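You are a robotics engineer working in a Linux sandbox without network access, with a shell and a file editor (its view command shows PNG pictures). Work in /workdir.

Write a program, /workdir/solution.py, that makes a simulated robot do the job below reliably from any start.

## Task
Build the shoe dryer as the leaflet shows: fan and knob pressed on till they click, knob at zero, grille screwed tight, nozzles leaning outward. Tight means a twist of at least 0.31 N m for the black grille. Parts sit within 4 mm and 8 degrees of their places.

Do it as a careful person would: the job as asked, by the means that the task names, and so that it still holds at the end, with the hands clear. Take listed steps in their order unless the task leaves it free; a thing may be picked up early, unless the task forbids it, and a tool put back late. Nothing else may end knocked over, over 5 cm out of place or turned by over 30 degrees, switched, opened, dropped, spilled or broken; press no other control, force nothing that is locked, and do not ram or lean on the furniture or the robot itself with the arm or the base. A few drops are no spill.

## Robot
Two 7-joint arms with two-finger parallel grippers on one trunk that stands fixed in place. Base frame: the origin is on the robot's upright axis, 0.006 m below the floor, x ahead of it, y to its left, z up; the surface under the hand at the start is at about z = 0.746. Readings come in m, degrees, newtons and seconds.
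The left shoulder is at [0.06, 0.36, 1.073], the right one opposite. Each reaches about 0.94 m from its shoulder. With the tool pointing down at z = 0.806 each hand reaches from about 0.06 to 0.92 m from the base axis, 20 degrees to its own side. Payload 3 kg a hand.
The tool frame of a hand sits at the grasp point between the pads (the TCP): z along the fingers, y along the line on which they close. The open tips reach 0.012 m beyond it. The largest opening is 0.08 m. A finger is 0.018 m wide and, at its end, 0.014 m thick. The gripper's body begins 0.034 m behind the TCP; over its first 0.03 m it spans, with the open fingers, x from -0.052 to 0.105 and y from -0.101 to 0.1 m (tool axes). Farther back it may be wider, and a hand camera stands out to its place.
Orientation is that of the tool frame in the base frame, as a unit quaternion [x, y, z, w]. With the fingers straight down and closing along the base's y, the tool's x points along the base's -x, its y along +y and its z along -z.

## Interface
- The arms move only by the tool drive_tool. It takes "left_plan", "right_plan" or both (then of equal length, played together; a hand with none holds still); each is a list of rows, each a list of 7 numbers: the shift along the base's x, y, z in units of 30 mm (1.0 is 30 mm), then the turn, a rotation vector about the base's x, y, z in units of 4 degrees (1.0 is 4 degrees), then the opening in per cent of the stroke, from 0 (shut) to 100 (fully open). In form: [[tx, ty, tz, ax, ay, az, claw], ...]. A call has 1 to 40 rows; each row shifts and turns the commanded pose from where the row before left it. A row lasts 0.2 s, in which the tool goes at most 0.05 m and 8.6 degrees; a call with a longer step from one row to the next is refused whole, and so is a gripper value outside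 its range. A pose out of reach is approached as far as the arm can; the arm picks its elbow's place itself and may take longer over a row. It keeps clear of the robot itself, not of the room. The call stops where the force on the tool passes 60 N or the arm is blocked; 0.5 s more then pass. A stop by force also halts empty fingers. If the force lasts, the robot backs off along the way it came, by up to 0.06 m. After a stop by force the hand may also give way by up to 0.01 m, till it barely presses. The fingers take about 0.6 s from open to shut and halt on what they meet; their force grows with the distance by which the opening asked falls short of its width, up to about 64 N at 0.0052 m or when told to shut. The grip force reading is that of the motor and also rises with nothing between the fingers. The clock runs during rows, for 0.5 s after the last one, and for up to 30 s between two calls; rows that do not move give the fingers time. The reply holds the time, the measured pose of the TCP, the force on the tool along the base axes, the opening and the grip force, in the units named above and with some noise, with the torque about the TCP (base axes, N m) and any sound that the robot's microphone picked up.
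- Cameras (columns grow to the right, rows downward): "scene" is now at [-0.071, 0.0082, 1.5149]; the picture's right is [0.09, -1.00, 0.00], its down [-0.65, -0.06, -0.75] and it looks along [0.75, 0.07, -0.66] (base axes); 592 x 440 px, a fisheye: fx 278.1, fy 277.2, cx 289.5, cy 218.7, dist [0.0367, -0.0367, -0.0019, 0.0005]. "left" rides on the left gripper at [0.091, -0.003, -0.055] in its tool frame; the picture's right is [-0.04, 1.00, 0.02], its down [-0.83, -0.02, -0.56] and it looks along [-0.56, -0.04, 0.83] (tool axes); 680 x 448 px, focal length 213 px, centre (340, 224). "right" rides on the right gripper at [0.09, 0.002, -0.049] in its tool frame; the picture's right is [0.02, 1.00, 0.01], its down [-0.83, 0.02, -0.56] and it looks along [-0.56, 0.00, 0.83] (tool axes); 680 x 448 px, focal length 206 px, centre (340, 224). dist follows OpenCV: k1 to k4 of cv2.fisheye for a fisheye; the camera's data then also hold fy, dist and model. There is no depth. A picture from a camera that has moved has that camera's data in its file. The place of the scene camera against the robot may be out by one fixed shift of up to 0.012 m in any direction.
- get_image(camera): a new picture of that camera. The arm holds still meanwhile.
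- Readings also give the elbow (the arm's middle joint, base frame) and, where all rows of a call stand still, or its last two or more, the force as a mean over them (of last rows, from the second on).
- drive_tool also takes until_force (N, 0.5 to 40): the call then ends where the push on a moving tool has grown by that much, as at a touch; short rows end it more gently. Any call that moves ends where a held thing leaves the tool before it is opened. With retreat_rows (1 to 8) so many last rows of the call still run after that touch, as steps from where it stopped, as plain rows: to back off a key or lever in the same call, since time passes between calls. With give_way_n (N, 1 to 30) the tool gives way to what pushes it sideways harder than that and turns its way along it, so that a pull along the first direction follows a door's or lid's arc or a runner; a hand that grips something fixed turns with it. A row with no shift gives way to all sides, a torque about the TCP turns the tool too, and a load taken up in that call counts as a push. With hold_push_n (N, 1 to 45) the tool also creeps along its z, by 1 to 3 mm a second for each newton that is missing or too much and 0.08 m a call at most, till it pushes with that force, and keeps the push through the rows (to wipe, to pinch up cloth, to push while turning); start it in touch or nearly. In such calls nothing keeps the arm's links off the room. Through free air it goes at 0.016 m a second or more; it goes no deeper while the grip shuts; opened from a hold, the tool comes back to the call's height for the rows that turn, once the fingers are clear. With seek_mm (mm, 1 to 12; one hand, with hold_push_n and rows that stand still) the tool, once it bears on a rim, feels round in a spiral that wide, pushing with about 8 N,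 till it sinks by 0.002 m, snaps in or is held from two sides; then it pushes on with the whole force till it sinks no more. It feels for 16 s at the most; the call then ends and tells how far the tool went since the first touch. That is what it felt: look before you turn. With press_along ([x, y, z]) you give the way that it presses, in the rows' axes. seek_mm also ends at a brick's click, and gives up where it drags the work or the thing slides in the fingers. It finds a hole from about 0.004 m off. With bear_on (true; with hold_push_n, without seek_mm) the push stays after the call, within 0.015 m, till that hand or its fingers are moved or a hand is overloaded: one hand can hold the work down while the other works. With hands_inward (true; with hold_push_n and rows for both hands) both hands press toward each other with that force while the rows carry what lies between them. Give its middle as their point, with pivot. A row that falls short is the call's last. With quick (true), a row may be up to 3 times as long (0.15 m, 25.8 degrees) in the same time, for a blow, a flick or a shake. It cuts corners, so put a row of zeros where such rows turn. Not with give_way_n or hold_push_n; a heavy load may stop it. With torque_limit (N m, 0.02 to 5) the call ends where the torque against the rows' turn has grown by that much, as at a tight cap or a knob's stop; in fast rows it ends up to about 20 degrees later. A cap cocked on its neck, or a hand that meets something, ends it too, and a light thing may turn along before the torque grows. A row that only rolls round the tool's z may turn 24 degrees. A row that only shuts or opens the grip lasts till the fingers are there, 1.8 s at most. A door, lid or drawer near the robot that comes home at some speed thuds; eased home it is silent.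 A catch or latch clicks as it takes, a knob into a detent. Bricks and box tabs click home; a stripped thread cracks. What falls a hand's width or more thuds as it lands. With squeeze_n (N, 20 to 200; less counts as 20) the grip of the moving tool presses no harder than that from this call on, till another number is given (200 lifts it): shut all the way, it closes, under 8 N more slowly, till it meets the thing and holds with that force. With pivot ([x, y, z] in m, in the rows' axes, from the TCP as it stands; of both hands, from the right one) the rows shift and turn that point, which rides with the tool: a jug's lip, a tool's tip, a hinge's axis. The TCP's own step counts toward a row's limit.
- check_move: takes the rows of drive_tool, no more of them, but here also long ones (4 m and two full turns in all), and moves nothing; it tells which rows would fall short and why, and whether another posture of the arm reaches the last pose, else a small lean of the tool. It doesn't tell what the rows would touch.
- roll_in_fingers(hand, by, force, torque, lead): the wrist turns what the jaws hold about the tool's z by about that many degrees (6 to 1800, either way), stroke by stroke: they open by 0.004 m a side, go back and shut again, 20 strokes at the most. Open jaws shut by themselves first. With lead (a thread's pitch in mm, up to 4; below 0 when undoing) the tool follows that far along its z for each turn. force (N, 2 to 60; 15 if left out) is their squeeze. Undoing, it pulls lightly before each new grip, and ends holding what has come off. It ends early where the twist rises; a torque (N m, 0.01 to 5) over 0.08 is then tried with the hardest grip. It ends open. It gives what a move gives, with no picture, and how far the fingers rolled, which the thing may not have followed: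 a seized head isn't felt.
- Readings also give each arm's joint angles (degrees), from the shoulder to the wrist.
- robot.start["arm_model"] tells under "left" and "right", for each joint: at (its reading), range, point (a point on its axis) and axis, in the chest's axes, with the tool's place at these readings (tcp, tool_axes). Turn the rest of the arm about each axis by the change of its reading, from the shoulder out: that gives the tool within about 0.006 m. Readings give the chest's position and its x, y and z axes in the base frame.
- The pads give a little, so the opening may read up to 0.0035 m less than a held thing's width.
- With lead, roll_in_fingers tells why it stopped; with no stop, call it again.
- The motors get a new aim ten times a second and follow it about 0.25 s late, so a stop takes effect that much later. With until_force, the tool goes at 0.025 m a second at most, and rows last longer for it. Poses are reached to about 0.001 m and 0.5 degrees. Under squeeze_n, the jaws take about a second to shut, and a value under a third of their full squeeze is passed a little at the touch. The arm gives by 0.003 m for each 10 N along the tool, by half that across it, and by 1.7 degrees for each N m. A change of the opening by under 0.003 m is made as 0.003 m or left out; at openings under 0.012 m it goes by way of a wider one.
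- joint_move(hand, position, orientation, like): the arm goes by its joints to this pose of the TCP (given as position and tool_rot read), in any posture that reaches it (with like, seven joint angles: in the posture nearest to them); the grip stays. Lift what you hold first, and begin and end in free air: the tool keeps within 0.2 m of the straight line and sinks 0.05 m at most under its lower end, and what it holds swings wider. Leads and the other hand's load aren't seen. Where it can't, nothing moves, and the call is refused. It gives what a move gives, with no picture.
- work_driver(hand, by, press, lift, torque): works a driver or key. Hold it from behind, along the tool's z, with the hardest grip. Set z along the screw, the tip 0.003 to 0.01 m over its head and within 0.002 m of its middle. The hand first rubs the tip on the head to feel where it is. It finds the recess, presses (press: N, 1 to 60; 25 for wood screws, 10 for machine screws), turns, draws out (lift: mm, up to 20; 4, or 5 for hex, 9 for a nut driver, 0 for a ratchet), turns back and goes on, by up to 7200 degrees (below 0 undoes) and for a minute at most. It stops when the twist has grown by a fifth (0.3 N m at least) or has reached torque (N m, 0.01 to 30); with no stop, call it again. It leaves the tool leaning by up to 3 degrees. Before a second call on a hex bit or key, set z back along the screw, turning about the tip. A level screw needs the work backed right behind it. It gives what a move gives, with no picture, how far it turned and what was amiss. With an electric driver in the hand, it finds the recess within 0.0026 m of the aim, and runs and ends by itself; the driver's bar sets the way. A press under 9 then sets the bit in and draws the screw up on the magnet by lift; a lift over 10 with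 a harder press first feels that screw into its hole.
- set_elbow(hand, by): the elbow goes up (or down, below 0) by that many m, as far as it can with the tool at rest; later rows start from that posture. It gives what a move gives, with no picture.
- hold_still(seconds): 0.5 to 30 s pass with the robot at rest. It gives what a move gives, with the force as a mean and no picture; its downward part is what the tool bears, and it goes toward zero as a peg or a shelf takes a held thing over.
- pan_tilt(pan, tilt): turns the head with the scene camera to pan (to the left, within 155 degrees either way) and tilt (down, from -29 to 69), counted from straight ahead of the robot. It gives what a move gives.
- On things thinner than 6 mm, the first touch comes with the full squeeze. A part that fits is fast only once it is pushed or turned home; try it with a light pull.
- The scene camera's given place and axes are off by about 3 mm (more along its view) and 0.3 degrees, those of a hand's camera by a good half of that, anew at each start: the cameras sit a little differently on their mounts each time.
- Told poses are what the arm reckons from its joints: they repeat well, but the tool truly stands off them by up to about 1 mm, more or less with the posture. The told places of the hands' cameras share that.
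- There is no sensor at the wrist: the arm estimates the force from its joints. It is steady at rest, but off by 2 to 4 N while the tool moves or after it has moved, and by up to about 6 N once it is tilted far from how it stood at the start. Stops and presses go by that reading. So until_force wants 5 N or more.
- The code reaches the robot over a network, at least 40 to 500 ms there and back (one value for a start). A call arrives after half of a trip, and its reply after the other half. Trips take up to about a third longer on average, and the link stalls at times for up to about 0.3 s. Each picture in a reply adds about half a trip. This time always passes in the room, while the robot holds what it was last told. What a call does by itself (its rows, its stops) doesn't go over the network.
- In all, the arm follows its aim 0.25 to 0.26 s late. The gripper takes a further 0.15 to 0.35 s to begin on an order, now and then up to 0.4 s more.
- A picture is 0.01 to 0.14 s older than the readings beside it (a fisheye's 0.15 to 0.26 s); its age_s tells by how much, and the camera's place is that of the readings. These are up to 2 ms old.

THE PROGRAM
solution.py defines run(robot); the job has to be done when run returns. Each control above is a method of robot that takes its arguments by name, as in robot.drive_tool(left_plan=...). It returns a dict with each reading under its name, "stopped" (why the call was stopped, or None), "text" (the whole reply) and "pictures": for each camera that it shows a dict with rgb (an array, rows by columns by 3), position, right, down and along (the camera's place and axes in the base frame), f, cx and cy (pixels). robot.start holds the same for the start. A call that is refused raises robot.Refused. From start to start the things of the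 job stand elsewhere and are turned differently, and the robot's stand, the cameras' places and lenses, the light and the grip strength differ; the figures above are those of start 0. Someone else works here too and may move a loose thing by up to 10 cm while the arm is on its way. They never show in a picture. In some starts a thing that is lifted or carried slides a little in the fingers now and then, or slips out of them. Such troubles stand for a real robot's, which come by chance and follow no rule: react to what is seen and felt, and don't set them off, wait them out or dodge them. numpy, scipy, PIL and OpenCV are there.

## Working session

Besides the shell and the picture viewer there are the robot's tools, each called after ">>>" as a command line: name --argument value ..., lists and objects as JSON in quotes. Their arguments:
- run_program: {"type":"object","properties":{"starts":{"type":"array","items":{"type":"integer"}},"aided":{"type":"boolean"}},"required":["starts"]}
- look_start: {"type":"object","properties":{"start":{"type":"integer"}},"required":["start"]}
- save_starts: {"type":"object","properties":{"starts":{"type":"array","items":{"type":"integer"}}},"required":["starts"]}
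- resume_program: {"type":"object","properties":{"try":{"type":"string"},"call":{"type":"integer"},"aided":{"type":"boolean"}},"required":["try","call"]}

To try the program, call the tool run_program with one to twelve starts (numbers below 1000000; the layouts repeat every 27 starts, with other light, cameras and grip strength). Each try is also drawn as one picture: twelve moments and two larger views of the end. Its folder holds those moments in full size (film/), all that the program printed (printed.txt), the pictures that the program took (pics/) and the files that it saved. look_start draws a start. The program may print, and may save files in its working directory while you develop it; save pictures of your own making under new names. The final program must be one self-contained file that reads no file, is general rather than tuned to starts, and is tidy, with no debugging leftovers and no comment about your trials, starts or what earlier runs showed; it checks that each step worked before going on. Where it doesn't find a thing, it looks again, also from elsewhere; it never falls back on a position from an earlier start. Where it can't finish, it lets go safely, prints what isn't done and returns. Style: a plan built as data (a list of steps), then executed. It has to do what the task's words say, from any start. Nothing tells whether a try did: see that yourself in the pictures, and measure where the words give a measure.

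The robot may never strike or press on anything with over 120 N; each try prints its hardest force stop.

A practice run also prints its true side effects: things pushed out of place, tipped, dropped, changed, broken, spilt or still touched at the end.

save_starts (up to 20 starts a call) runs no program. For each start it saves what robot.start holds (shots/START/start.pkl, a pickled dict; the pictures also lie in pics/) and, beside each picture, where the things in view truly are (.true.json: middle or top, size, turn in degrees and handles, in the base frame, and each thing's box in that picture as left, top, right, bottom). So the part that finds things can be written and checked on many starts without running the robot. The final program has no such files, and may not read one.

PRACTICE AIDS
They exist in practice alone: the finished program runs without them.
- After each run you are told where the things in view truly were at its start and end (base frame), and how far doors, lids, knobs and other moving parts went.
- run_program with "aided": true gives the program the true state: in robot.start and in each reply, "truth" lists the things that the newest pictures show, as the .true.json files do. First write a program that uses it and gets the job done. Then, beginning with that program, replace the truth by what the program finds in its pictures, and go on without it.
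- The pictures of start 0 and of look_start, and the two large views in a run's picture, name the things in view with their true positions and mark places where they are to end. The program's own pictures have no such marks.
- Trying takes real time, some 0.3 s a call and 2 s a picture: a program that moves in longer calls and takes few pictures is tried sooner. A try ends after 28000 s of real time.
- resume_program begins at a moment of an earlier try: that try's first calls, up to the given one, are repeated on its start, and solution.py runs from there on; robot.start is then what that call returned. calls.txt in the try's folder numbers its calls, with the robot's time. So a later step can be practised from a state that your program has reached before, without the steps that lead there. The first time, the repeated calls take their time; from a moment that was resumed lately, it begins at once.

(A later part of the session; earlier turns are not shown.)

```bash
cd /workdir; sed -n 1,420p src/p4.py
```

```text
# ----------------------------------------------------------------------------------------------------- the robot

LEANT, STRUCK, SHORT = "the arm touched something", "passed its limit", "out of reach"
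DROPPED = "the part has left the fingers"


class Rig:
    """The robot's controls in terms of poses."""

    def __init__(self, robot):
        self.robot, self.reading = robot, robot.start
        self.mounts = {hand: np.eye(4) for hand in HANDS}
        self.asked = {hand: self.opening(hand) for hand in HANDS}
        self.aim = {hand: self.pose(hand) for hand in HANDS}  # the commanded pose, which the measured one wavers about
        self.idle = {hand: np.zeros(3) for hand in HANDS}     # what the force reads without a touch
        self.clicked = False

    def call(self, control, **arguments):
        try:
            reply = getattr(self.robot, control)(**arguments)
        except self.robot.Refused as refusal:
            raise Setback(f"{control} was refused: {refusal}") from refusal
        self.reading = {**self.reading, **reply}
        heard = reply["text"].partition("heard:")[2].partition("\n")[0]
        self.clicked |= "snap" in heard or "click" in heard
        return reply

    def pose(self, hand):
        return tool_pose(self.reading, hand)

    def height(self, hand, pose):
        """How far the tool stands above a pose."""
        return self.pose(hand)[2, 3] - pose[2, 3]

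    def opening(self, hand):
        return self.reading[hand + "_gripper_width"] * 1000

    def force(self, hand):
        return np.array(self.reading[hand + "_contact_force"])

    def look(self, hand):
        return View(hand, self.call("get_image", camera=hand)["pictures"][hand], self.reading, self.mounts)

    def play(self, hand, changes, **options):
        """Drives the tool by rows of shifts and turns. Returns why it was stopped or fell short, if it did."""
        claw = float(min(100, self.asked[hand] / 0.8))
        rows = [[*map(float, change / np.repeat((30, 4), 3)), claw] for change in changes]
        for first in range(0, len(rows), 40):
            reply = self.call("drive_tool", **{hand + "_plan": rows[first:first + 40]}, **options)
            lag = way(self.pose(hand), reduce(nudged, changes[first:first + 40], self.aim[hand]))
            self.aim[hand] = nudged(self.pose(hand), 0.75 * lag * (not reply["stopped"] and norm(lag) < 2))
            if "left the tool" in reply["text"]:
                self.call("hold_still", seconds=1)
                if not self.asked[hand] and self.opening(hand) < 5:
                    raise Setback(DROPPED)
            if "leant on" in reply["text"]:
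                return LEANT
            if reply["stopped"] or (SHORT in reply["text"] and norm(lag) > 5):
                return reply["stopped"] or SHORT
        return None

    def drive(self, hand, *poses, pace=40, **options):
        """Drives the tool through the poses at so many mm a row."""
        poses = np.array([self.aim[hand], *poses])
        legs = way(poses[:-1], poses[1:])
        times = np.cumsum([0, *np.maximum(norm(legs[:, :3], axis=1) / pace, norm(legs[:, 3:], axis=1) / 8) + 1e-6])
        at = np.interp(np.linspace(0, times[-1], int(times[-1]) + 2), times, np.arange(len(poses)))
        leg = np.minimum(at.astype(int), len(legs) - 1)
        stops = nudged(poses[leg], legs[leg] * (at - leg)[:, None])
        return self.play(hand, way(stops[:-1], stops[1:]), **options)

    def reach(self, hand, pose, pace=20, within=1.1):
        """Goes straight to a pose through free air, and makes up for what the arm falls short of it."""
        for _ in range(3):
            miss = way(self.pose(hand), pose)
            if norm(miss * np.repeat((1, 1.5), 3)) < within:
                return
            stopped = self.drive(hand, pose, pace=pace)
            if stopped == LEANT or stopped and norm(way(self.pose(hand), pose)) > 4 + within:
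                raise Setback(f"the {hand} arm stopped: {stopped}")

    def lower(self, hand, pose, force=6):
        """Goes down to a pose till the tool touches something. Returns how far above the pose it stands."""
        self.idle[hand] = self.force(hand)
        if self.drive(hand, pose, pace=5, until_force=force) == LEANT:
            raise Setback(LEANT)
        return self.height(hand, pose)

    def weigh(self, hand):
        """The mean force on the tool at rest."""
        self.call("hold_still", seconds=1)
        return self.force(hand)

    def push(self, hand, force, rows=3, **options):
        force = float(force + self.idle[hand][2])
        return self.play(hand, np.zeros((rows, 6)), hold_push_n=force, press_along=[0, 0, -1], **options)

    def twist(self, hand, by):
        """Turns clockwise under a push. Returns whether the torque ended the turn."""
        rows = np.tile((0, 0, 0, 0, 0, -1.6), (int(by / 1.6) + 1, 1))
        return "torque" in (self.play(hand, rows, hold_push_n=20, torque_limit=0.55) or "")

    def bear(self, hand, force):
        """Goes from a touch to a push of so many newtons straight down, or back to a touch."""
        for _ in range(6):
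            excess = self.force(hand) - self.idle[hand] - (0, 0, force)
            if norm(excess) < 3 or (not force and excess[2] < 2):
                return
            self.play(hand, [np.append(np.clip(excess * (0.08, 0.08, 0.26), -5, 12), (0, 0, 0))])

    def grip(self, hand, opening):
        self.asked[hand] = opening
        self.play(hand, np.zeros((1, 6)))

    def raise_elbow(self, hand):
        """Swings the elbow back up if it has strayed to a side."""
        top = links(hand, posture(hand, self.pose(hand))[0])[0][:3, 3]
        stray = top - np.multiply(self.reading[hand + "_elbow"], 1000)
        if norm(stray) > 70 and stray[2] > 10:
            self.call("set_elbow", hand=hand, by=float(stray[2] / 1000))

    def straighten(self, hand, pose):
        """Goes by the joints to a pose close by, with the elbow right on top."""
        self.call("joint_move", hand=hand, position=(pose[:3, 3] / 1000).tolist(),
                  orientation=Rotation.from_matrix(pose[:3, :3]).as_quat().tolist(),
                  like=np.insert(posture(hand, pose)[0], 2, 0).tolist())
        self.aim[hand] = self.pose(hand)

    def travel(self, hand, goal, terrain, load=(), within=2):
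        """Goes up, over the terrain and down to the goal. load: points of what the hand holds, in the tool frame."""
        points = np.concatenate([finger_points(self.opening(hand)), finger_points(self.asked[hand]), BODY_POINTS, *load])
        path = terrain.path(hand, self.pose(hand), goal, points, bool(load))
        if terrain.headroom(moved(self.pose(hand), points), 24) < 10:
            self.drive(hand, path[0], pace=25)
        for stretch in np.array_split(path, len(path) // 14 + 1):
            stopped = self.drive(hand, *stretch)
            self.raise_elbow(hand)
            if stopped and norm(way(self.pose(hand), stretch[-1])) > 15:
                raise Setback(f"the {hand} arm stopped: {stopped}")
        self.reach(hand, within_reach(hand, goal), pace=30, within=within)


# -------------------------------------------------------------------------------------------- what is on the table

BOARD = 8    # the thickness of the boards that most parts stand on
SURE = 0.33  # the likeness from which a thing counts as seen
# Where a hand looks at first: from the base ahead and to its own side, the tool's turn and tilt, and its distance.
SURVEY = ((0, 30, 70, 15, 230), (-20, 0, -20, -25, 230), (0, 60, -125, 0, 220),
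          (20, 330, -85, 12, 290), (20, 330, 0, 15, 290), (40, 330, 60, 0, 280))


class Scene:
    """Finds the base, the leaflet and the parts, and keeps track of them."""

    def __init__(self, rig):
        self.rig, self.base, self.leaflet = rig, None, None
        self.table = 741.0
        self.home = np.eye(4)  # under the base as it was found, with x along that of its axes which leads ahead
        self.shapes, self.loose, self.seated = {}, [], {}
        self.bumps = []      # where the fingers have met something that was not seen
        self.astray = False  # whether the base has left its place, so that the dryer may stand anywhere

    def things(self, *without):
        return [t for t in (self.base, self.leaflet, *self.loose, *self.seated.values()) if t and t not in without]

    def terrain(self, *without, plus=(), level=None):
        level = max(thing.top for thing in self.things()) if self.astray else level or self.table
        return Terrain([*self.things(*without), *plus], level, self.bumps, self.home)

    def seat(self, step, about=0):
        return self.base.pose @ shift(*np.multiply(step.seat, self.base.shape.scale)) @ turn(z=about)

    def free_places(self, parts, aside):
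        """Poses in which such parts rest on the bare table in front of the base, about so far to either side."""
        shape, rests = parts[0].shape, []
        for pose in [*turn(*np.transpose(shape.kind.rests[:3] + (OVERTURNED,) * shape.kind.reversible)),
                     *(shift(*-part.pose[:3, 3]) @ part.pose for part in map(levelled, parts))]:
            rests += [pose] * all(angle(pose[2], rest[2]) > 15 for rest in rests)
        turned = (turn(z=np.arange(0, 360, 30))[:, None] @ rests).reshape(-1, 4, 4) @ shift(*-shape.middle)
        turned = shift(z=self.table - moved(turned, shape.corners)[..., 2].min(1)) @ turned
        spots = lattice(range(-300, -200, 30), range(-180, 181, 30), 0)
        cost = abs(abs(spots[:, 1]) - aside) + 3 * np.maximum(abs(spots[:, 1]) + spots[:, 0] + 120, 0)
        spots = moved(self.home, spots) * (1, 1, 0)
        taken = np.concatenate([moved(t.pose, t.shape.skin[:500]) for t in self.things()] + self.bumps) * (1, 1, 0)
        cost += 600 * ramp(cKDTree(taken).query(spots)[0], 140, 30) ** 2 + 0.2 * abs(spots[:, 1])
        return (shift(*spots[np.argsort(cost)[:2]].T)[:, None] @ turned).reshape(-1, 4, 4)

    def missing(self):
        wanted = [step.kind for step in PLAN if step.name not in self.seated]
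        return [kind for kind in KINDS for _ in range(wanted.count(kind) - sum(t.shape.name == kind for t in self.loose))]

    def fly(self, hand, pose):
        """Takes an empty hand to a pose, high enough for things that have not been found if the arm can rise so far."""
        try:
            self.rig.travel(hand, pose, self.terrain(level=self.table + 150), within=15)
        except Setback as setback:
            if SHORT not in str(setback) or not self.shapes:
                raise
            self.rig.travel(hand, pose, self.terrain(), within=15)

    def park(self, hand):
        pose = parked(hand, self.home)
        if norm(way(self.rig.pose(hand), pose)) > 30:
            self.fly(hand, pose @ turn(z=posture(hand, self.rig.pose(hand))[0][5] - posture(hand, pose)[0][5]))
            self.rig.straighten(hand, pose)

    def look_at(self, hand, x, y, about, tilt, distance):
        """A picture of a spot on the table from as near to the given viewpoint as the hand can get."""
        self.park(OTHER[hand])
        inward, up, turned = lattice(np.linspace(-0.6, 0.6, 49), range(0, 200, 20), (-40, -20, 0, 20, 40)).T
        spots = (x, y) + np.outer(inward, shoulder(hand)[:2] - (x, y))
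        poses = shift(*spots.T, self.table + up) @ turn(z=about + turned) @ turn(y=180 - tilt) @ shift(z=-distance)
        (joints, strain), terrain = posture(hand, poses), self.terrain()
        points = moved(poses, np.concatenate([finger_points(80)[::4], BODY_POINTS]))
        clearance = np.minimum(terrain.headroom(points, 60), terrain.arm_headroom(hand, joints))
        free = (clearance > 30) & terrain.has_room(hand, joints) & (poses[:, 0, 3] > 340)
        cost = np.where(free, strain + 15 * abs(inward) + 0.02 * up + 0.05 * abs(turned), np.inf)
        if cost.min() < np.inf:
            self.rig.asked[hand] = 80
            self.fly(hand, poses[cost.argmin()])
        return self.rig.look(hand)

    def plausible(self, thing):
        """Whether a thing can be there: the leaflet behind the base, a part on the table or the base and clear of the leaflet."""
        if thing.shape.name in ("base", "leaflet"):
            return not self.base or moved(inv(thing.pose), self.base.middle)[0, 0] < -130

        def within(pose, middle, reach):
            return (abs(moved(inv(pose), thing.middle)[0, :2] - middle) < reach).all()

        high = thing.foot > self.table + 30
        return (within(self.home, (-35, 0), (415, 650)) and within(self.base.pose, 0, 130 if high else 95) == high
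                and not (self.leaflet and within(self.leaflet.pose, (210, 0), (200, 225))))

    def search(self, shape, views, area, levels, spread=(3, 3, 3, 4, 4, 10), anyhow=False, rounds=3):
        """The thing of this shape, not yet known, that the views show best; None if they show none."""
        known, found = self.things(), [(0, None)]
        for count in range(rounds + 2 * anyhow):
            if max(score for score, _ in found) < 1.6 * SURE:
                guesses = list(filter(self.plausible, sightings(shape, views, known, area, levels, count >= rounds)))
                fits = [recognise(guess, views, known, spread) for guess in guesses[:10 if count == 1 else 4]]
                found += [(score, thing) for score, thing in fits if self.plausible(thing)]
        score, thing = max(found, key=lambda pair: pair[0])
        return thing if score > SURE * (0.7 if shape.name == "base" else 1) else None

    def find_leaflet(self, views):
        (x, y, _), before, self.leaflet = self.base.middle, self.leaflet, None
        self.leaflet = self.search(Shape("leaflet", 1), views, ((x + 100, x + 550), (y - 500, y + 700)), [self.table + 7],
                                   (14, 14, 2, 0.3, 0.3, 4), rounds=6) or before

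    def overview(self):
        """Finds the base and the leaflet roughly, from high above the near side of the table."""
        for hand in HANDS:
            self.rig.drive(hand, shift(z=max(0, 1100 - self.rig.pose(hand)[2, 3])) @ self.rig.pose(hand))
        for ahead, aside in ((480, 220), (540, 300), (430, 170), (520, 180)):
            for hand in HANDS:
                self.fly(hand, shift(ahead, aside * SIDE[hand], 1130) @ turn(y=168))
            views, self.base, self.leaflet = [self.rig.look(hand) for hand in HANDS], None, None
            base = self.search(Shape("base", 0.96), views, ((350, 1000), (-500, 600)), [self.table], (8, 8, 6, 0, 0, 8))
            if base:
                self.base = calibrate(base, views, [])
                self.table = self.base.pose[2, 3]
                self.find_leaflet(views)
            if self.leaflet:
                return
        if not self.base:
            raise Setback("the base is not to be seen")

    def survey(self):
        """Looks over the whole table, measures the base and the cameras, and finds the parts."""
        self.loose = []
        self.overview()
        x, y, _ = self.base.middle
        self.home = max(self.base.pose @ turn(z=(0, 90, 180, 270)), key=lambda pose: pose[0, 0])
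        views = [self.look_at(hand, x + ahead, y + aside * SIDE[hand], about * SIDE[hand], tilt, distance)
                 for hand in HANDS for ahead, aside, about, tilt, distance in SURVEY]
        self.base = calibrate(as_marked(self.base, views, [], lambda twin: 0), views, [])
        above = [view for view in views if abs(view.tool[1, 3] - y) < 180]
        if any((likeness(self.base, [view], []) or 1) < 0.15 for view in above):
            raise Setback("the pictures do not agree on the base")
        self.shapes = {kind: Shape(kind, self.base.shape.scale) for kind in KINDS}
        self.table = self.base.pose[2, 3]
        self.find_leaflet(views)
        self.find_missing(views, ((x - 350, x + 400), (y - 650, y + 650)))
        self.base = calibrate(self.base, views, self.loose)
        self.table = self.base.pose[2, 3]

    def find_missing(self, views, area, anyhow=False):
        """Adds the parts that the views show; anyhow: also those that lie askew or on the base."""
        levels = [self.table, self.table + BOARD, self.table + 60 * self.base.shape.scale][:2 + anyhow]
        for kind in self.missing():
            thing = self.search(self.shapes[kind], views, area, levels, anyhow=anyhow)
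            if thing:
                self.loose.append(thing)

    def look_around(self, spot, step=None, anyhow=False, hand=None):
        """Looks at a spot from three sides and brings up to date what is known of the things around it."""
        x, y = spot[:2]
        hand = hand or ("left" if y > 0 else "right")
        views = [self.look_at(hand, x, y, about * SIDE[hand], 12, RANDOM.uniform(210, 280))
                 for about in RANDOM.uniform(-105, -65) + np.array([0, 75, 150])]
        for thing in self.things(self.leaflet):
            distance = norm(thing.middle[:2] - (x, y))
            least = SURE * (0.55 if thing not in self.loose else 1.6 if distance < 20 else 0.9)
            if distance < 200 and not self.follow(thing, views, [], least):
                self.lose(thing, views)
        if step and step.kind in self.missing() and norm(self.seat(step)[:2, 3] - (x, y)) < 140:
            self.find_seated(step, views)
        self.find_missing(views, ((x - 250, x + 250), (y - 250, y + 250)), anyhow)

    def lose(self, thing, views):
        """Forgets a part that is gone. The base is looked for nearby."""
        if thing is self.base:
            (x, y, _), seated = thing.middle, self.seated
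            self.base, self.seated = None, {}
            found = self.search(thing.shape, views, ((x - 200, x + 200), (y - 200, y + 200)), [thing.foot], (8, 8, 1, 0, 0, 8))
            self.base, self.seated = thing, seated
            if found:
                self.put(thing, found.pose)
        elif thing.shape.name not in ("fan", "filter", "grille") or "grille" not in self.seated:
            self.loose = [t for t in self.loose if t is not thing]
            self.seated = {name: t for name, t in self.seated.items() if t is not thing}

    def find_seated(self, step, views):
        """Takes the step's part as seated if the views show it in its seat."""
        guess = Thing(self.shapes[step.kind], self.seat(step, step.turns[0]))
        score, thing = recognise(guess, views, self.things(), (1, 1, 3, 1, 1, 5))
        if score > SURE and norm(thing.middle[:2] - guess.middle[:2]) < 4:
            self.seated.setdefault(step.name, thing)

    def put(self, thing, pose):
        if thing is self.base:
            self.astray = False
            for seated in self.seated.values():
                seated.pose = pose @ inv(thing.pose) @ seated.pose
        thing.pose = pose

    def follow(self, thing, views, held, least):
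        """Corrects the pose of a thing by a little. False where the views don't show it there."""
        others, anchor = [*self.things(thing), *held], None
        if thing is self.base:
            spread = (3, 3, 0.3, 0.01, 0.01, 2)
        elif thing in self.loose:
            spread = (2.5, 2.5, 0.6, 0.3, 0.3, 4)
        else:
            spread, anchor = (0.4, 0.4, 2, 0.6, 0.6, 2), thing.pose @ shift(z=thing.shape.middle[2] * (1 - thing.pose[2, 2]))
        again = fit(thing, views, others, spread, anchor)
        score = likeness(again, views, others, coloured=0.5 * (thing in self.loose or thing.foot > self.base.top))
        if score is not None and score > least:
            self.put(thing, again.pose)
        return score is None or score > least


# ------------------------------------------------------------------------------------------------------- the job

STROKE = 80  # of a rake


class Job:
    """Carries out the steps of the plan."""

    def __init__(self, robot):
        self.rig = Rig(robot)
        self.scene = Scene(self.rig)
        self.grips, self.done, self.setbacks = {}, set(), dict.fromkeys(PLAN, 0)
        self.holder = None   # the hand that holds a part
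        self.held = None     # that part, with its pose in the tool frame
        self.picked = None   # the same part as it stood before
        self.concern = None  # the spot to look at after a setback
        self.aside = []      # the things that have been put out of the way, each with the action
        self.unseen = []     # the kinds of part that the last search did not find
        self.sunk = 0        # how far the thread has drawn its part down

    def run(self):
        for step in iter(self.next_step, None):
            try:
                self.prepare(step, self.setbacks[step])
                if step is self.next_step():
                    self.carry_out(step)
            except Setback as setback:
                print(f"{step.name}: {setback}")
                self.scene.astray |= STRUCK in str(setback) and bool(self.scene.shapes)
                self.setbacks[step] += 1
                if self.setbacks[step] > 11:
                    return

    def next_step(self):
        self.done &= set(self.scene.seated)
        return next((step for step in PLAN if step.name not in self.done), None)

    def find_base(self):
        """Looks for a base that has left its place, while a hand that holds a part waits aside."""
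        scene = self.scene
        if scene.astray and self.held:
            self.carry(parked(self.holder, scene.home) @ self.held.pose)
        for _ in range(3):
            if scene.astray:
                scene.look_around(scene.base.middle, hand=OTHER.get(self.holder))
        scene.astray = False

    def withdraw(self):
        for action in (self.find_base, self.let_go, *(lambda hand=hand: self.scene.park(hand) for hand in HANDS)):
            try:
                action()
            except Setback as setback:
                print(f"withdrawing: {setback}")

    def prepare(self, step, setbacks):
        """Frees the hands and makes sure that the parts are known."""
        scene, concern = self.scene, self.concern
        if setbacks:
            self.withdraw()
            self.find_base()
            self.let_go()
        if not scene.shapes:
            scene.survey()
        if concern is not None:
            scene.look_around(concern, step, anyhow=setbacks > 0)
```

```bash
cd /workdir; sed -n 420,700p src/p4.py
```

```text
            scene.look_around(concern, step, anyhow=setbacks > 0)
        self.concern = None
        for ahead, aside in ((0, 0), (0, -300), (0, 300), (-200, -200), (-200, 200), (150, -450), (0, 500)):
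            at_hand = step.name in scene.seated or any(thing.shape.name == step.kind for thing in scene.loose)
            if at_hand and scene.missing() in ([], self.unseen):
                break
            scene.look_around(moved(scene.home, (ahead, aside, 0))[0], step, anyhow=True)
        self.unseen = scene.missing()

    def carry_out(self, step):
        for _ in range(8):
            if step.name not in self.scene.seated:
                part, moves = self.route(step)
                for move in moves:
                    getattr(self, move.action)(step, move, part)
        if step.name not in self.scene.seated:
            raise Setback("the part was set down too often")
        getattr(self, step.finish)(step, self.scene.seated[step.name])
        self.done.add(step.name)
        self.concern, self.rig.clicked = None, False
        if not self.next_step():
            self.scene.look_around(self.scene.base.middle)

    # Choosing the moves

    def grips_of(self, shape):
        if shape.name not in self.grips:
            self.grips[shape.name] = Grips(shape)
        return self.grips[shape.name]

    def pick_costs(self, parts, *without):
        terrains = (self.scene.terrain(part, *without, level=min(part.foot, self.scene.table + BOARD)) for part in parts)
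        return np.concatenate([self.grips_of(p.shape).costs([p.pose], t, from_above) for p, t in zip(parts, terrains)])

    def in_the_way(self, parts, further=True):
        """Yields the things that bar the most open grip on any of these parts, and then those that hem them in."""
        scene = self.scene
        near = [t for t in (*scene.loose, scene.base) if t not in parts and min(norm(t.middle - p.middle) for p in parts) < 350]
        free = self.pick_costs(parts, *near)
        bars = [np.isinf(self.pick_costs(parts, *(t for t in near if t is not thing))) for thing in near]
        best = np.argmin(free + sum(bar * (8 if t in (scene.base, *dict(self.aside)) else 4) for t, bar in zip(near, bars)))
        barring = [thing for thing, bar in zip(near, bars) if bar.flat[best] and free.flat[best] < np.inf]
        yield from barring
        for thing in barring if further else ():
            yield from self.in_the_way([thing], further=False)

    def forethought(self, step):
        """Yields the things that have to be moved while the dryer is still low."""
        scene, to_come = self.scene, [s for s in PLAN if s.name not in self.scene.seated]
        parts = [Thing(scene.shapes[s.kind], scene.seat(s, s.turns[0])) for s in to_come]
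        bare, built = scene.terrain(*scene.loose), scene.terrain(*scene.loose, plus=parts)
        if any(Router(self.grips_of(p.shape), "insert", [p.pose], bare).cost.min() > 3 for s, p in zip(to_come, parts) if s.onto):
            yield scene.base
        for part in scene.loose if parts[to_come.index(step)].top > scene.base.top + 50 else ():
            now, later = (self.grips_of(part.shape).costs([part.pose], terrain, from_above).min() for terrain in (bare, built))
            if later >= max(4, now + 1) and self.setbacks[step] < 5:
                yield part
                yield from self.in_the_way([part])

    def route(self, step):
        """The thing to take next for this step and the moves to make with it."""
        scene, shape = self.scene, self.scene.shapes[step.kind]
        parts = [thing for thing in scene.loose if thing.shape is shape]
        if not parts:
            raise Setback("the part is not to be seen")
        for found in filter(None, map(self.way_aside, self.forethought(step))):
            return found
        seats = scene.seat(step, step.turns)
        if shape.kind.reversible:
            seats = np.concatenate([seats, seats @ shape.about_middle(turn(*OVERTURNED))])
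        router = Router(self.grips_of(shape), "insert", seats, scene.terrain())
        turns = Rotation.random(400, random_state=RANDOM).as_rotvec(degrees=True)
        heights = np.linspace(scene.table + 210, max(scene.table + 210, *(t.top + 90 for t in scene.things())), len(turns))
        in_air = shift(450, np.clip(scene.home[1, 3] / 2, -50, 120), heights) @ turn(*turns.T) @ shift(*-shape.middle)
        on_table = scene.free_places(parts, 0)
        return router.route(parts, self.pick_costs(parts), on_table, in_air) or self.make_room(parts)

    def make_room(self, parts):
        scene, away = self.scene, -np.sign(parts[0].middle[1])
        beside = norm(parts[0].middle - scene.base.middle) < 280
        for thing in [*self.in_the_way(parts), *parts] + [scene.base] * int(beside):
            found = self.way_aside(thing, away)
            if found:
                return found
        self.concern, self.aside, scene.bumps = parts[0].middle, [], []
        scene.loose.remove(parts[0])
        raise Setback("no hand can bring the part to its seat")

    def way_aside(self, thing, side=0):
        """What to take hold of and the moves that bring a thing toward the free front of the table, if there are any."""
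        is_base = thing is self.scene.base
        found = self.by_sliding(side) if is_base else self.by_carrying(thing) or self.by_dragging(thing)
        if not found or self.aside.count((thing, found[1][-1].action)) > 1 + 2 * abs(side) * is_base:
            return None
        self.aside.append((thing, found[1][-1].action))
        return found

    def by_sliding(self, side):
        """The base is drawn forward, and a little to the given side, by a socket or by a duct that stands in one."""
        scene, base = self.scene, self.scene.base
        ahead, aside, _ = moved(inv(scene.home), base.middle)[0]
        handles = [base, *(thing for thing in scene.seated.values() if thing.shape.kind.reversible)]
        costs = [self.pick_costs([t])[0] + self.grips_of(t.shape).askew + (t.top - base.top) / 20 for t in handles]
        handle, total = min(zip(handles, costs), key=lambda pair: pair[1].min())
        h, g = np.unravel_index(total.argmin(), total.shape)
        for across in (35 * side * (side * aside < 50), 0):
            slide = scene.home @ shift(-45, across) @ inv(scene.home)
            free = Terrain(scene.loose, scene.table).headroom(moved(slide @ base.pose, base.shape.skin), 2) >= 0
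            if free and ahead > -65 - 60 * abs(side) and total.min() < np.inf:
                return handle, [Move("draw", HANDS[h], g, slide @ handle.pose)]
        return None

    def in_one_grip(self, part, action, places, terrain):
        router = Router(self.grips_of(part.shape), action, places, terrain)
        total = self.pick_costs([part])[0] + router.cost
        h, g = np.unravel_index(total.argmin(), total.shape)
        return (part, [Move("pick", HANDS[h], g, part.pose), *router.chain[h, g]]) if total.min() < np.inf else None

    def by_carrying(self, part):
        return self.in_one_grip(part, "set_down", self.scene.free_places([part], 150), self.scene.terrain())

    def by_dragging(self, part):
        """The drag after which a part is easiest to take, be it with the things around it or once they are gone."""
        scene, tools = self.scene, pokes(part)
        if part.top > scene.table + 62 or self.pick_costs([part]).min() < np.inf:
            return None
        terrains = scene.terrain(part, level=part.foot), scene.terrain(*scene.things(scene.leaflet), level=part.foot)
        offsets = np.concatenate([np.zeros((1, 3)), *(circle(length, 0, 16) for length in (30, 50, 70, 100))])
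        swept = moved(part.pose, part.shape.skin[:300]) + np.multiply.outer((0.25, 0.5, 0.75, 1), offsets[:, None])
        offsets = offsets[(terrains[0].headroom(swept, 2).min(0) > -3) | ~offsets.any(1)]
        picks = [self.grips_of(part.shape).costs(shift(*offsets.T) @ part.pose, t, from_above).min((1, 2)) for t in terrains]
        costs = np.minimum(picks, 12).sum(0) + norm(offsets, axis=1) / 100
        for offset in offsets[np.argsort(costs)[:(costs < costs[0]).sum()]]:
            total = 5 * tools[:, 2, 2] + [sum(terrains[0].cost(hand, at, np.zeros(len(at))) for at in (tools, shift(*offset) @ tools))
                                          for hand in HANDS]
            if total.min() < np.inf:
                h, g = np.unravel_index(total.argmin(), total.shape)
                return part, [Move("drag", HANDS[h], g, shift(*offset) @ part.pose)]
        return self.by_raking(part)

    def by_raking(self, part):
        """A part beyond reach is drawn in with the far end of a long one."""
        scene, outward = self.scene, min((part.middle - shoulder(hand) for hand in HANDS), key=norm)
        rakes = [thing for thing in scene.loose if thing.top > scene.table + 90 and thing is not part]
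        heading = turn(z=np.degrees(np.arctan2(outward[1], outward[0])))
        beyond, lean, about = lattice((35, 50, 65, 95), (30, 45, 60), range(0, 360, 90)).T
        poses = shift(*part.middle) @ heading @ shift(beyond) @ turn(y=-lean) @ turn(z=about)
        terrain = scene.terrain(plus=[Thing(thing.shape, shift(*STROKE * share * heading[:3, 0]) @ thing.pose)
                                      for thing in scene.things(part, scene.leaflet) for share in (0.33, 0.67, 1)])
        for rake in sorted(rakes, key=lambda thing: -thing.top) if norm(outward) > 900 else ():
            skins = moved(poses, rake.shape.skin[:600])
            rise = 4 - terrain.headroom(skins, 6)
            places = (shift(z=rise) @ poses)[skins[..., 2].min(1) + rise < part.top - 12]
            found = len(places) and self.in_one_grip(rake, "rake", places, terrain)
            if found:
                return found
        return None

    def best_grip(self, part):
        """The hand and the grip with which to work on a part where it is."""
        grips = self.grips_of(part.shape)
        total = self.pick_costs([part])[0] + grips.askew + grips.poorness
        if total.min() == np.inf:
            raise Setback("no hand gets at the part")
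        h, g = np.unravel_index(total.argmin(), total.shape)
        return HANDS[h], g

    # Keeping an eye on things

    @property
    def carried(self):
        return Thing(self.held.shape, self.rig.pose(self.holder) @ self.held.pose)

    @property
    def least(self):
        """The likeness wanted of a close picture. It sinks for a step that keeps failing, as it may in deep shadow."""
        return SURE * (0.55 - 0.35 * ramp(self.setbacks[self.next_step()], 1, 5))

    def check_hold(self):
        self.concern = self.carried.middle
        if self.rig.opening(self.holder) < 5:
            self.holder = self.held = None
            raise Setback(DROPPED)

    def follow_held(self, view, strained=False):
        """Measures how the part sits in the fingers. strained: it has borne a load and may well have slid."""
        self.check_hold()
        part, tool, others = self.carried, self.rig.pose(self.holder), self.scene.things()
        steady = fit(part, [view], others, (0.3, 0.7, 0.2, 0.3, 0.1, 0.7), tool)
        slid, sunk = (fit(Thing(part.shape, raised(tool, -drop) @ self.held.pose), [view], others, (3, 0.7, 4, 1, 6, 1.5), tool)
                      for drop in (0, 14))
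        scores = [likeness(thing, [view], others, coloured=0) or SURE for thing in (steady, slid, sunk)]
        if scores[2] > scores[1] + 0.06:
            slid, scores[1] = sunk, scores[2]
        spots = [view.pixel(moved(view.inward @ thing.pose, part.shape.core)) for thing in (steady, slid)]
        if max(scores) < 0.9 * self.least:
            raise Setback("the part does not sit in the fingers as it should")
        has_slid = scores[1] > scores[0] + 0.06 and np.percentile(norm(spots[1] - spots[0], axis=1), 80) > 3 * (not strained)
        part = slid if has_slid else steady
        try:
            self.check_marks(part, view, others)
        finally:
            self.held.pose = inv(tool) @ part.pose

    def check_marks(self, part, view, others):
        before, part.pose = part.pose, as_marked(part, [view], others, lambda twin: 0.04 * (twin is part)).pose
        if norm(way(before, part.pose)[3:]) > 22:
            self.concern = None
            raise Setback(f"the {part.shape.name} is turned another way than it seemed")

    def watch(self, hand, *things):
        """Takes a picture and follows the held part and these things in it."""
        view = self.rig.look(hand)
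        if self.held:
            self.follow_held(view)
        for thing in things:
            self.concern = thing.middle
            if not self.scene.follow(thing, [view], [self.carried] if self.held else [], self.least):
                self.scene.astray = thing is self.scene.base
                raise Setback(f"the {thing.shape.name} is not where it was")
            if thing in self.scene.loose:
                self.check_marks(thing, view, self.scene.things(thing))
        return view

    # Handling a part

    def approach(self, hand, part, grip, opening):
        """Brings the open fingers down to a grip on the part. Returns by how much they have stopped short."""
        rig, scene = self.rig, self.scene
        watched = [scene.base] * (part in scene.seated.values()) + [part]
        self.concern = part.middle
        scene.park(OTHER[hand])
        rig.asked[hand] = opening
        rise = max(part.top - (part.pose @ grip)[2, 3], 0)
        rig.travel(hand, raised(part.pose @ grip, rise + 35), scene.terrain())
        self.watch(hand, *watched)
        rig.reach(hand, within_reach(hand, raised(part.pose @ grip, rise + 18)))
        for _ in range(2):
            short = rig.lower(hand, part.pose @ grip)
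            if short < 2:
                break
        self.watch(hand, *watched)
        return short

    def close_on(self, hand, width):
        self.rig.grip(hand, 0)
        if not -5.5 < self.rig.opening(hand) - width < 3:
            self.rig.grip(hand, width + Grips.SLACK)
            raise Setback("the fingers did not close on the part")

    def take_hold(self, hand, part, g):
        rig, grips = self.rig, self.grips_of(part.shape)
        try:
            short = self.approach(hand, part, grips.poses[g], grips.openings[g])
            tips = moved(rig.pose(hand), finger_points(rig.opening(hand)))
            if short > np.clip((part.top - tips[:, 2].min()) / 2.5, 4, 8):
                self.scene.bumps.append(tips[tips[:, 2] < tips[:, 2].min() + 3])
                raise Setback("the fingers met something on the way down")
            rig.reach(hand, shift(z=short + 0.5 if short > 1.5 else 0) @ part.pose @ grips.poses[g], pace=5)
            if short < 1.5:
                rig.idle[hand] = rig.weigh(hand)
            self.close_on(hand, grips.widths[g])
        except Setback as setback:
            if LEANT in str(setback):
                self.scene.bumps.append(self.scene.terrain().lowest_of_arm(hand, rig.pose(hand)))
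            self.back_out(hand, part)
            raise

    def back_out(self, hand, part):
        height = part.top + 35 - self.rig.pose(hand)[2, 3]
        if height > 3:
            self.rig.drive(hand, within_reach(hand, raised(self.rig.pose(hand), height)), pace=12)

    def lift_off(self, hand, part):
        """Opens the fingers and lifts them off the part."""
        rig = self.rig
        rig.bear(hand, 0)
        rig.grip(hand, rig.opening(hand) + Grips.SLACK + 1)
        self.back_out(hand, part)

    def release(self):
```

```bash
cd /workdir; sed -n 700,972p src/p4.py
```

```text
    def release(self):
        """Leaves the held part where it is, and returns it."""
        self.rig.bear(self.holder, 0)
        hand, part = self.holder, self.held
        part.pose = self.carried.pose
        self.holder = self.held = None
        self.lift_off(hand, part)
        return part

    def carry(self, place):
        """Takes the held part to a pose in free air."""
        try:
            self.rig.travel(self.holder, place @ inv(self.held.pose), self.scene.terrain(),
                            [moved(self.held.pose, self.held.shape.skin[:400])])
        finally:
            self.check_hold()

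    def let_go(self):
        """Puts a part that is still held down on the table, in the way that takes the least tipping."""
        if not self.held:
            return
        self.check_hold()
        hand, places = self.holder, self.scene.free_places([self.picked], 0)
        tools = places @ inv(self.held.pose)
        cost = self.scene.terrain().cost(hand, shift(z=3) @ tools, np.full(len(tools), self.rig.opening(hand) + Grips.SLACK))
        place = places[np.argmin(np.minimum(cost, 50) + 5 * tools[:, 2, 2])]
        self.carry(shift(z=30) @ place)
        self.rig.lower(hand, shift(z=-10) @ place @ inv(self.held.pose))
        self.scene.loose.append(self.release())

    # The moves

    def pick(self, step, move, part):
        rig, hand = self.rig, move.hand
        self.take_hold(hand, part, move.grip)
        self.scene.loose.remove(part)
        self.picked = Thing(part.shape, part.pose)
        on_peg = part.shape.kind.hollow and abs(part.pose[2, 2]) > 0.9 and part.foot > self.scene.table + BOARD / 2
        self.holder, self.held, part.pose = hand, part, inv(rig.pose(hand)) @ part.pose
        start = rig.pose(hand)
        if not self.lifts_alone(hand) and on_peg:
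            self.work_off(hand, start)

    def lifts_alone(self, hand):
        """Lifts the held part by more than a peg's height. The weight and the wood grain tell if its board comes along."""
        rig, before = self.rig, self.watch(hand)
        rig.reach(hand, shift(z=17) @ rig.pose(hand), pace=6, within=3)
        load, stays = (rig.idle[hand] - rig.weigh(hand))[2], ground_stays(self.picked, before, self.watch(hand))
        return load < 1.7 + 5 * stays

    def work_off(self, hand, start):
        """Rocks a part that sits tight on its peg slowly about its foot, so that the board's weight draws the peg out."""
        rig, foot, width = self.rig, shift(*self.picked.pose[:2, 3], self.picked.foot), self.rig.opening(hand)
        leans = shift(z=13) @ foot @ turn(*np.outer(self.picked.pose[:3, 0], (0, 5, -5, 0))) @ inv(foot) @ start
        board = self.scene.table + BOARD
        for count in range(1, 21):
            rig.reach(hand, leans[0], pace=6, within=3)
            rig.drive(hand, *leans, pace=0.5)
            slipping = rig.opening(hand) < width - 1.5
            if slipping or count % 5 == 0:
                alone = self.lifts_alone(hand)
                self.follow_held(rig.look(hand), strained=True)
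                if alone and self.carried.foot > board + 18:
                    return
                if slipping or self.carried.foot < self.picked.foot + 23:
                    break
        back = shift(*(self.picked.pose - self.carried.pose)[:2, 3], min(0, board + 5 - self.carried.foot))
        rig.drive(hand, back @ rig.pose(hand), pace=3, until_force=10)
        self.release()
        raise Setback("the part is not yet off its peg")

    def draw(self, step, move, handle):
        """Slides the base over the table."""
        rig, hand, base = self.rig, move.hand, self.scene.base
        self.take_hold(hand, handle, move.grip)
        start = rig.pose(hand)
        rig.drive(hand, move.place @ inv(handle.pose) @ start, pace=5, until_force=25)
        self.scene.put(base, shift(*(rig.pose(hand) - start)[:2, 3]) @ base.pose)
        self.lift_off(hand, handle)
        self.scene.look_around(base.middle)

    def drag(self, step, move, part):
        """Slides a part that can't be gripped over the table, under the shut fingertips, as long as they stay on it."""
        rig, hand = self.rig, move.hand
        self.approach(hand, part, inv(part.pose) @ shift(z=-4) @ pokes(part)[move.grip], 0)
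        rig.push(hand, 8)
        stretch, level = shift(*(move.place - part.pose)[:2, 3] / 5), rig.pose(hand)[2, 3]
        for _ in range(5):
            rig.drive(hand, stretch @ rig.pose(hand), pace=3, hold_push_n=8, press_along=[0, 0, -1])
            if rig.pose(hand)[2, 3] < level - BOARD - 2:
                break
            part.pose = stretch @ part.pose
        self.back_out(hand, part)
        self.scene.look_around(part.middle, anyhow=True)

    def rake(self, step, move, part):
        """Lowers the held part behind another one and draws it toward the shoulder."""
        rig, hand = self.rig, move.hand
        inward = (shoulder(hand) - move.place[:3, 3])[:2]
        self.carry(shift(z=40) @ move.place)
        self.watch(hand)
        rig.lower(hand, move.place @ inv(self.held.pose))
        rig.drive(hand, shift(*STROKE * inward / norm(inward)) @ rig.pose(hand), pace=3, until_force=15)
        self.let_go()
        self.scene.look_around(move.place[:2, 3] + STROKE * inward / norm(inward), anyhow=True)

    def set_down(self, step, move, part):
        rig, hand = self.rig, move.hand
        self.carry(shift(z=25) @ move.place)
        self.watch(hand)
        tool = move.place @ inv(self.held.pose)
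        rig.reach(hand, shift(z=14) @ tool)
        rig.lower(hand, shift(z=-8) @ tool)
        self.scene.loose.append(self.release())
        part.pose = shift(z=part.foot - self.scene.table if part.foot > self.scene.table + 4 else 0) @ move.place
        self.watch(hand, part)

    def hand_over(self, step, move, part):
        rig, giver, taker, grips = self.rig, self.holder, move.hand, self.grips_of(part.shape)
        grip = grips.poses[move.grip]
        self.scene.park(taker)
        self.carry(shift(y=120 * SIDE[giver]) @ move.place)
        self.watch(giver)
        rig.asked[taker] = grips.openings[move.grip] + 6
        rig.travel(taker, move.place @ grip @ shift(z=-50), self.scene.terrain())
        try:
            rig.reach(giver, move.place @ inv(self.held.pose))
            for back in (-25, 0):
                self.check_hold()
                seen = fit(self.carried, [rig.look(taker)], [], (1.5, 1.5, 1.5, 1, 1, 1))
                rig.reach(taker, seen.pose @ grip @ shift(z=back), pace=8)
            self.close_on(taker, grips.widths[move.grip])
            self.holder, part.pose = taker, inv(rig.pose(taker)) @ seen.pose
            rig.grip(giver, rig.opening(giver) + 16)
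        finally:
            free = giver if self.holder == taker else taker
            rig.drive(free, rig.pose(free) @ shift(z=-55), pace=12)
            for hand in (giver, taker):
                rig.drive(hand, shift(y=80 * SIDE[hand]) @ rig.pose(hand))
            self.scene.park(free)
        self.watch(taker)

    def insert(self, step, move, part):
        """Brings the part over its seat and lowers it in, with new tries close by where it stays on the rim."""
        rig, scene, hand = self.rig, self.scene, move.hand
        carriers = [scene.base] + ([scene.seated[step.onto]] if step.onto else [])
        local, depth = inv(carriers[-1].pose) @ move.place, step.depth * part.shape.scale
        self.carry(shift(z=max(depth + 22, scene.base.top + 12 - scene.seat(step)[2, 3])) @ move.place)
        rig.clicked = False
        for attempt in range(30 if step.onto else 5):
            self.watch(hand, *carriers)
            tool = shift(*RANDOM.normal(0, 0.8 * ramp(attempt, 1, 4), 2)) @ carriers[-1].pose @ local @ inv(self.held.pose)
            rig.reach(hand, shift(z=depth + 5) @ tool, pace=10)
            if attempt:
                if self.goes_in(step, hand, tool, max(0.62 * depth, depth - 4)):
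                    break
                rig.drive(hand, shift(z=depth + 5 - rig.height(hand, tool)) @ rig.pose(hand), pace=5, until_force=8)
        else:
            raise Setback("the part does not go in")
        height = max(0, rig.height(hand, tool))
        scene.seated[step.name] = self.release()
        part.pose = shift(z=height) @ carriers[-1].pose @ local
        self.gauge(step, hand, part)

    def goes_in(self, step, hand, tool, rim):
        """Lowers the tool to a pose. Returns whether the part has passed the rim without tipping in the fingers."""
        rig, axis = self.rig, self.held.pose[:3, 2]
        if rig.lower(hand, shift(z=-7) @ tool) - 7 > rim and not step.onto:
            rig.push(hand, 8, seek_mm=4)
            rig.bear(hand, 0)
        self.check_hold()
        if rig.height(hand, tool) < -5:
            raise Setback("the part meets no seat")
        for force in (12, 20, 30, None) if rig.height(hand, tool) < rim else ():
            if step.onto:
                self.follow_held(rig.look(hand), strained=True)
            if angle(axis, self.held.pose[:3, 2]) > 6:
                break
            if not force or step.finish != "rest" or rig.height(hand, tool) < 2.2:
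                return True
            rig.bear(hand, force)
        return False

    # Finishing a step

    def gauge(self, step, hand, part):
        """Sees how high a part stands in its seat."""
        scene = self.scene
        view, others = self.watch(hand, scene.base), scene.things(part)
        heights = np.arange(0, step.depth, 1.5) + scene.seat(step)[2, 3] - part.foot
        part.pose = max(shift(z=heights) @ part.pose, key=lambda pose: (
            likeness(Thing(part.shape, pose), [view], others, coloured=0) or 0) - 0.001 * pose[2, 3])
        if not scene.follow(part, [view], [], self.least):
            raise Setback("the part is not in its seat")
        if step.kind == "knob":
            self.check_marks(part, view, others)

    def set_pointer(self, step, knob):
        """Turns the knob in its seat till it points as the leaflet shows."""
        for tries_left in (3, 2, 1, 0):
            error = way(knob.pose, self.scene.seat(step, step.turns[0]))[5]
            if abs(error) < 5.5 - tries_left:
                return
            if tries_left:
                hand, g = self.best_grip(knob)
                self.take_hold(hand, knob, g)
                grip = inv(knob.pose) @ self.rig.pose(hand)
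                poses = knob.pose @ turn(z=np.linspace(0, error, 12)) @ grip
                self.rig.play(hand, way(poses[:-1], poses[1:]), torque_limit=0.4)
                knob.pose = self.rig.pose(hand) @ inv(grip)
                self.lift_off(hand, knob)
                self.gauge(step, hand, knob)
        raise Setback("the knob does not point at zero")

    def rest(self, step, part):
        """Makes sure that the part is right down in its seat."""
        for force in (15, 30, 45, None):
            if part.foot - self.scene.seat(step)[2, 3] < 2.5:
                return
            if force:
                hand, g = self.best_grip(part)
                self.take_hold(hand, part, g)
                self.rig.bear(hand, force)
                self.lift_off(hand, part)
                self.gauge(step, hand, part)
        raise Setback("the part does not go right down")

    def click(self, step, part):
        """Presses on the part with shut fingers till it clicks."""
        rig, grips = self.rig, self.grips_of(part.shape)
        if step.kind == "knob":
            self.set_pointer(step, part)
        if rig.clicked:
            return
        hand, g = self.best_grip(part)
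        tips = moved(grips.poses[g], finger_points(0.0))
        lowest = tips[tips[:, 2] < tips[:, 2].min() + 1].mean(0)
        self.approach(hand, part, shift(*2 * part.shape.middle - lowest - (0, 0, 1)) @ grips.poses[g], 0)
        for force in (15, 30, 42, 52):
            if not rig.clicked:
                rig.bear(hand, force)
        self.lift_off(hand, part)
        if not rig.clicked:
            raise Setback("there was no click")

    def screw(self, step, part):
        """Turns the part clockwise, as far as the wrist goes with each grip, till it is tight."""
        rig, grips = self.rig, self.grips_of(part.shape)
        straight = np.flatnonzero(grips.askew < 0.01)
        for _ in range(7):
            ways = [(LIMITS[hand][1, 5] - joints[5], hand, g) for hand in HANDS for g in straight
                    for joints, strain in [posture(hand, part.pose @ grips.poses[g])] if strain < np.inf]
            if not ways:
                raise Setback("no hand gets at the part")
            room, hand, g = max(ways, key=lambda w: w[0] + 200 * np.sign(SIDE[w[1]] * (part.middle[1] + 20)))
            self.take_hold(hand, part, g)
            rig.push(hand, 20)
            start = rig.pose(hand)
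            tight = rig.twist(hand, min(room, 240)) and rig.twist(hand, 14)
            self.sunk += (start - rig.pose(hand))[2, 3]
            part.pose = rig.pose(hand) @ inv(start) @ part.pose
            self.lift_off(hand, part)
            if tight and self.sunk > 1.2:
                return
        raise Setback("the thread does not take")


def run(robot):
    job = Job(robot)
    job.run()
    job.withdraw()
    left = [step.name for step in PLAN if step.name not in job.done]
    print("Not done: " + ", ".join(left) if left else "The shoe dryer is built.")
```

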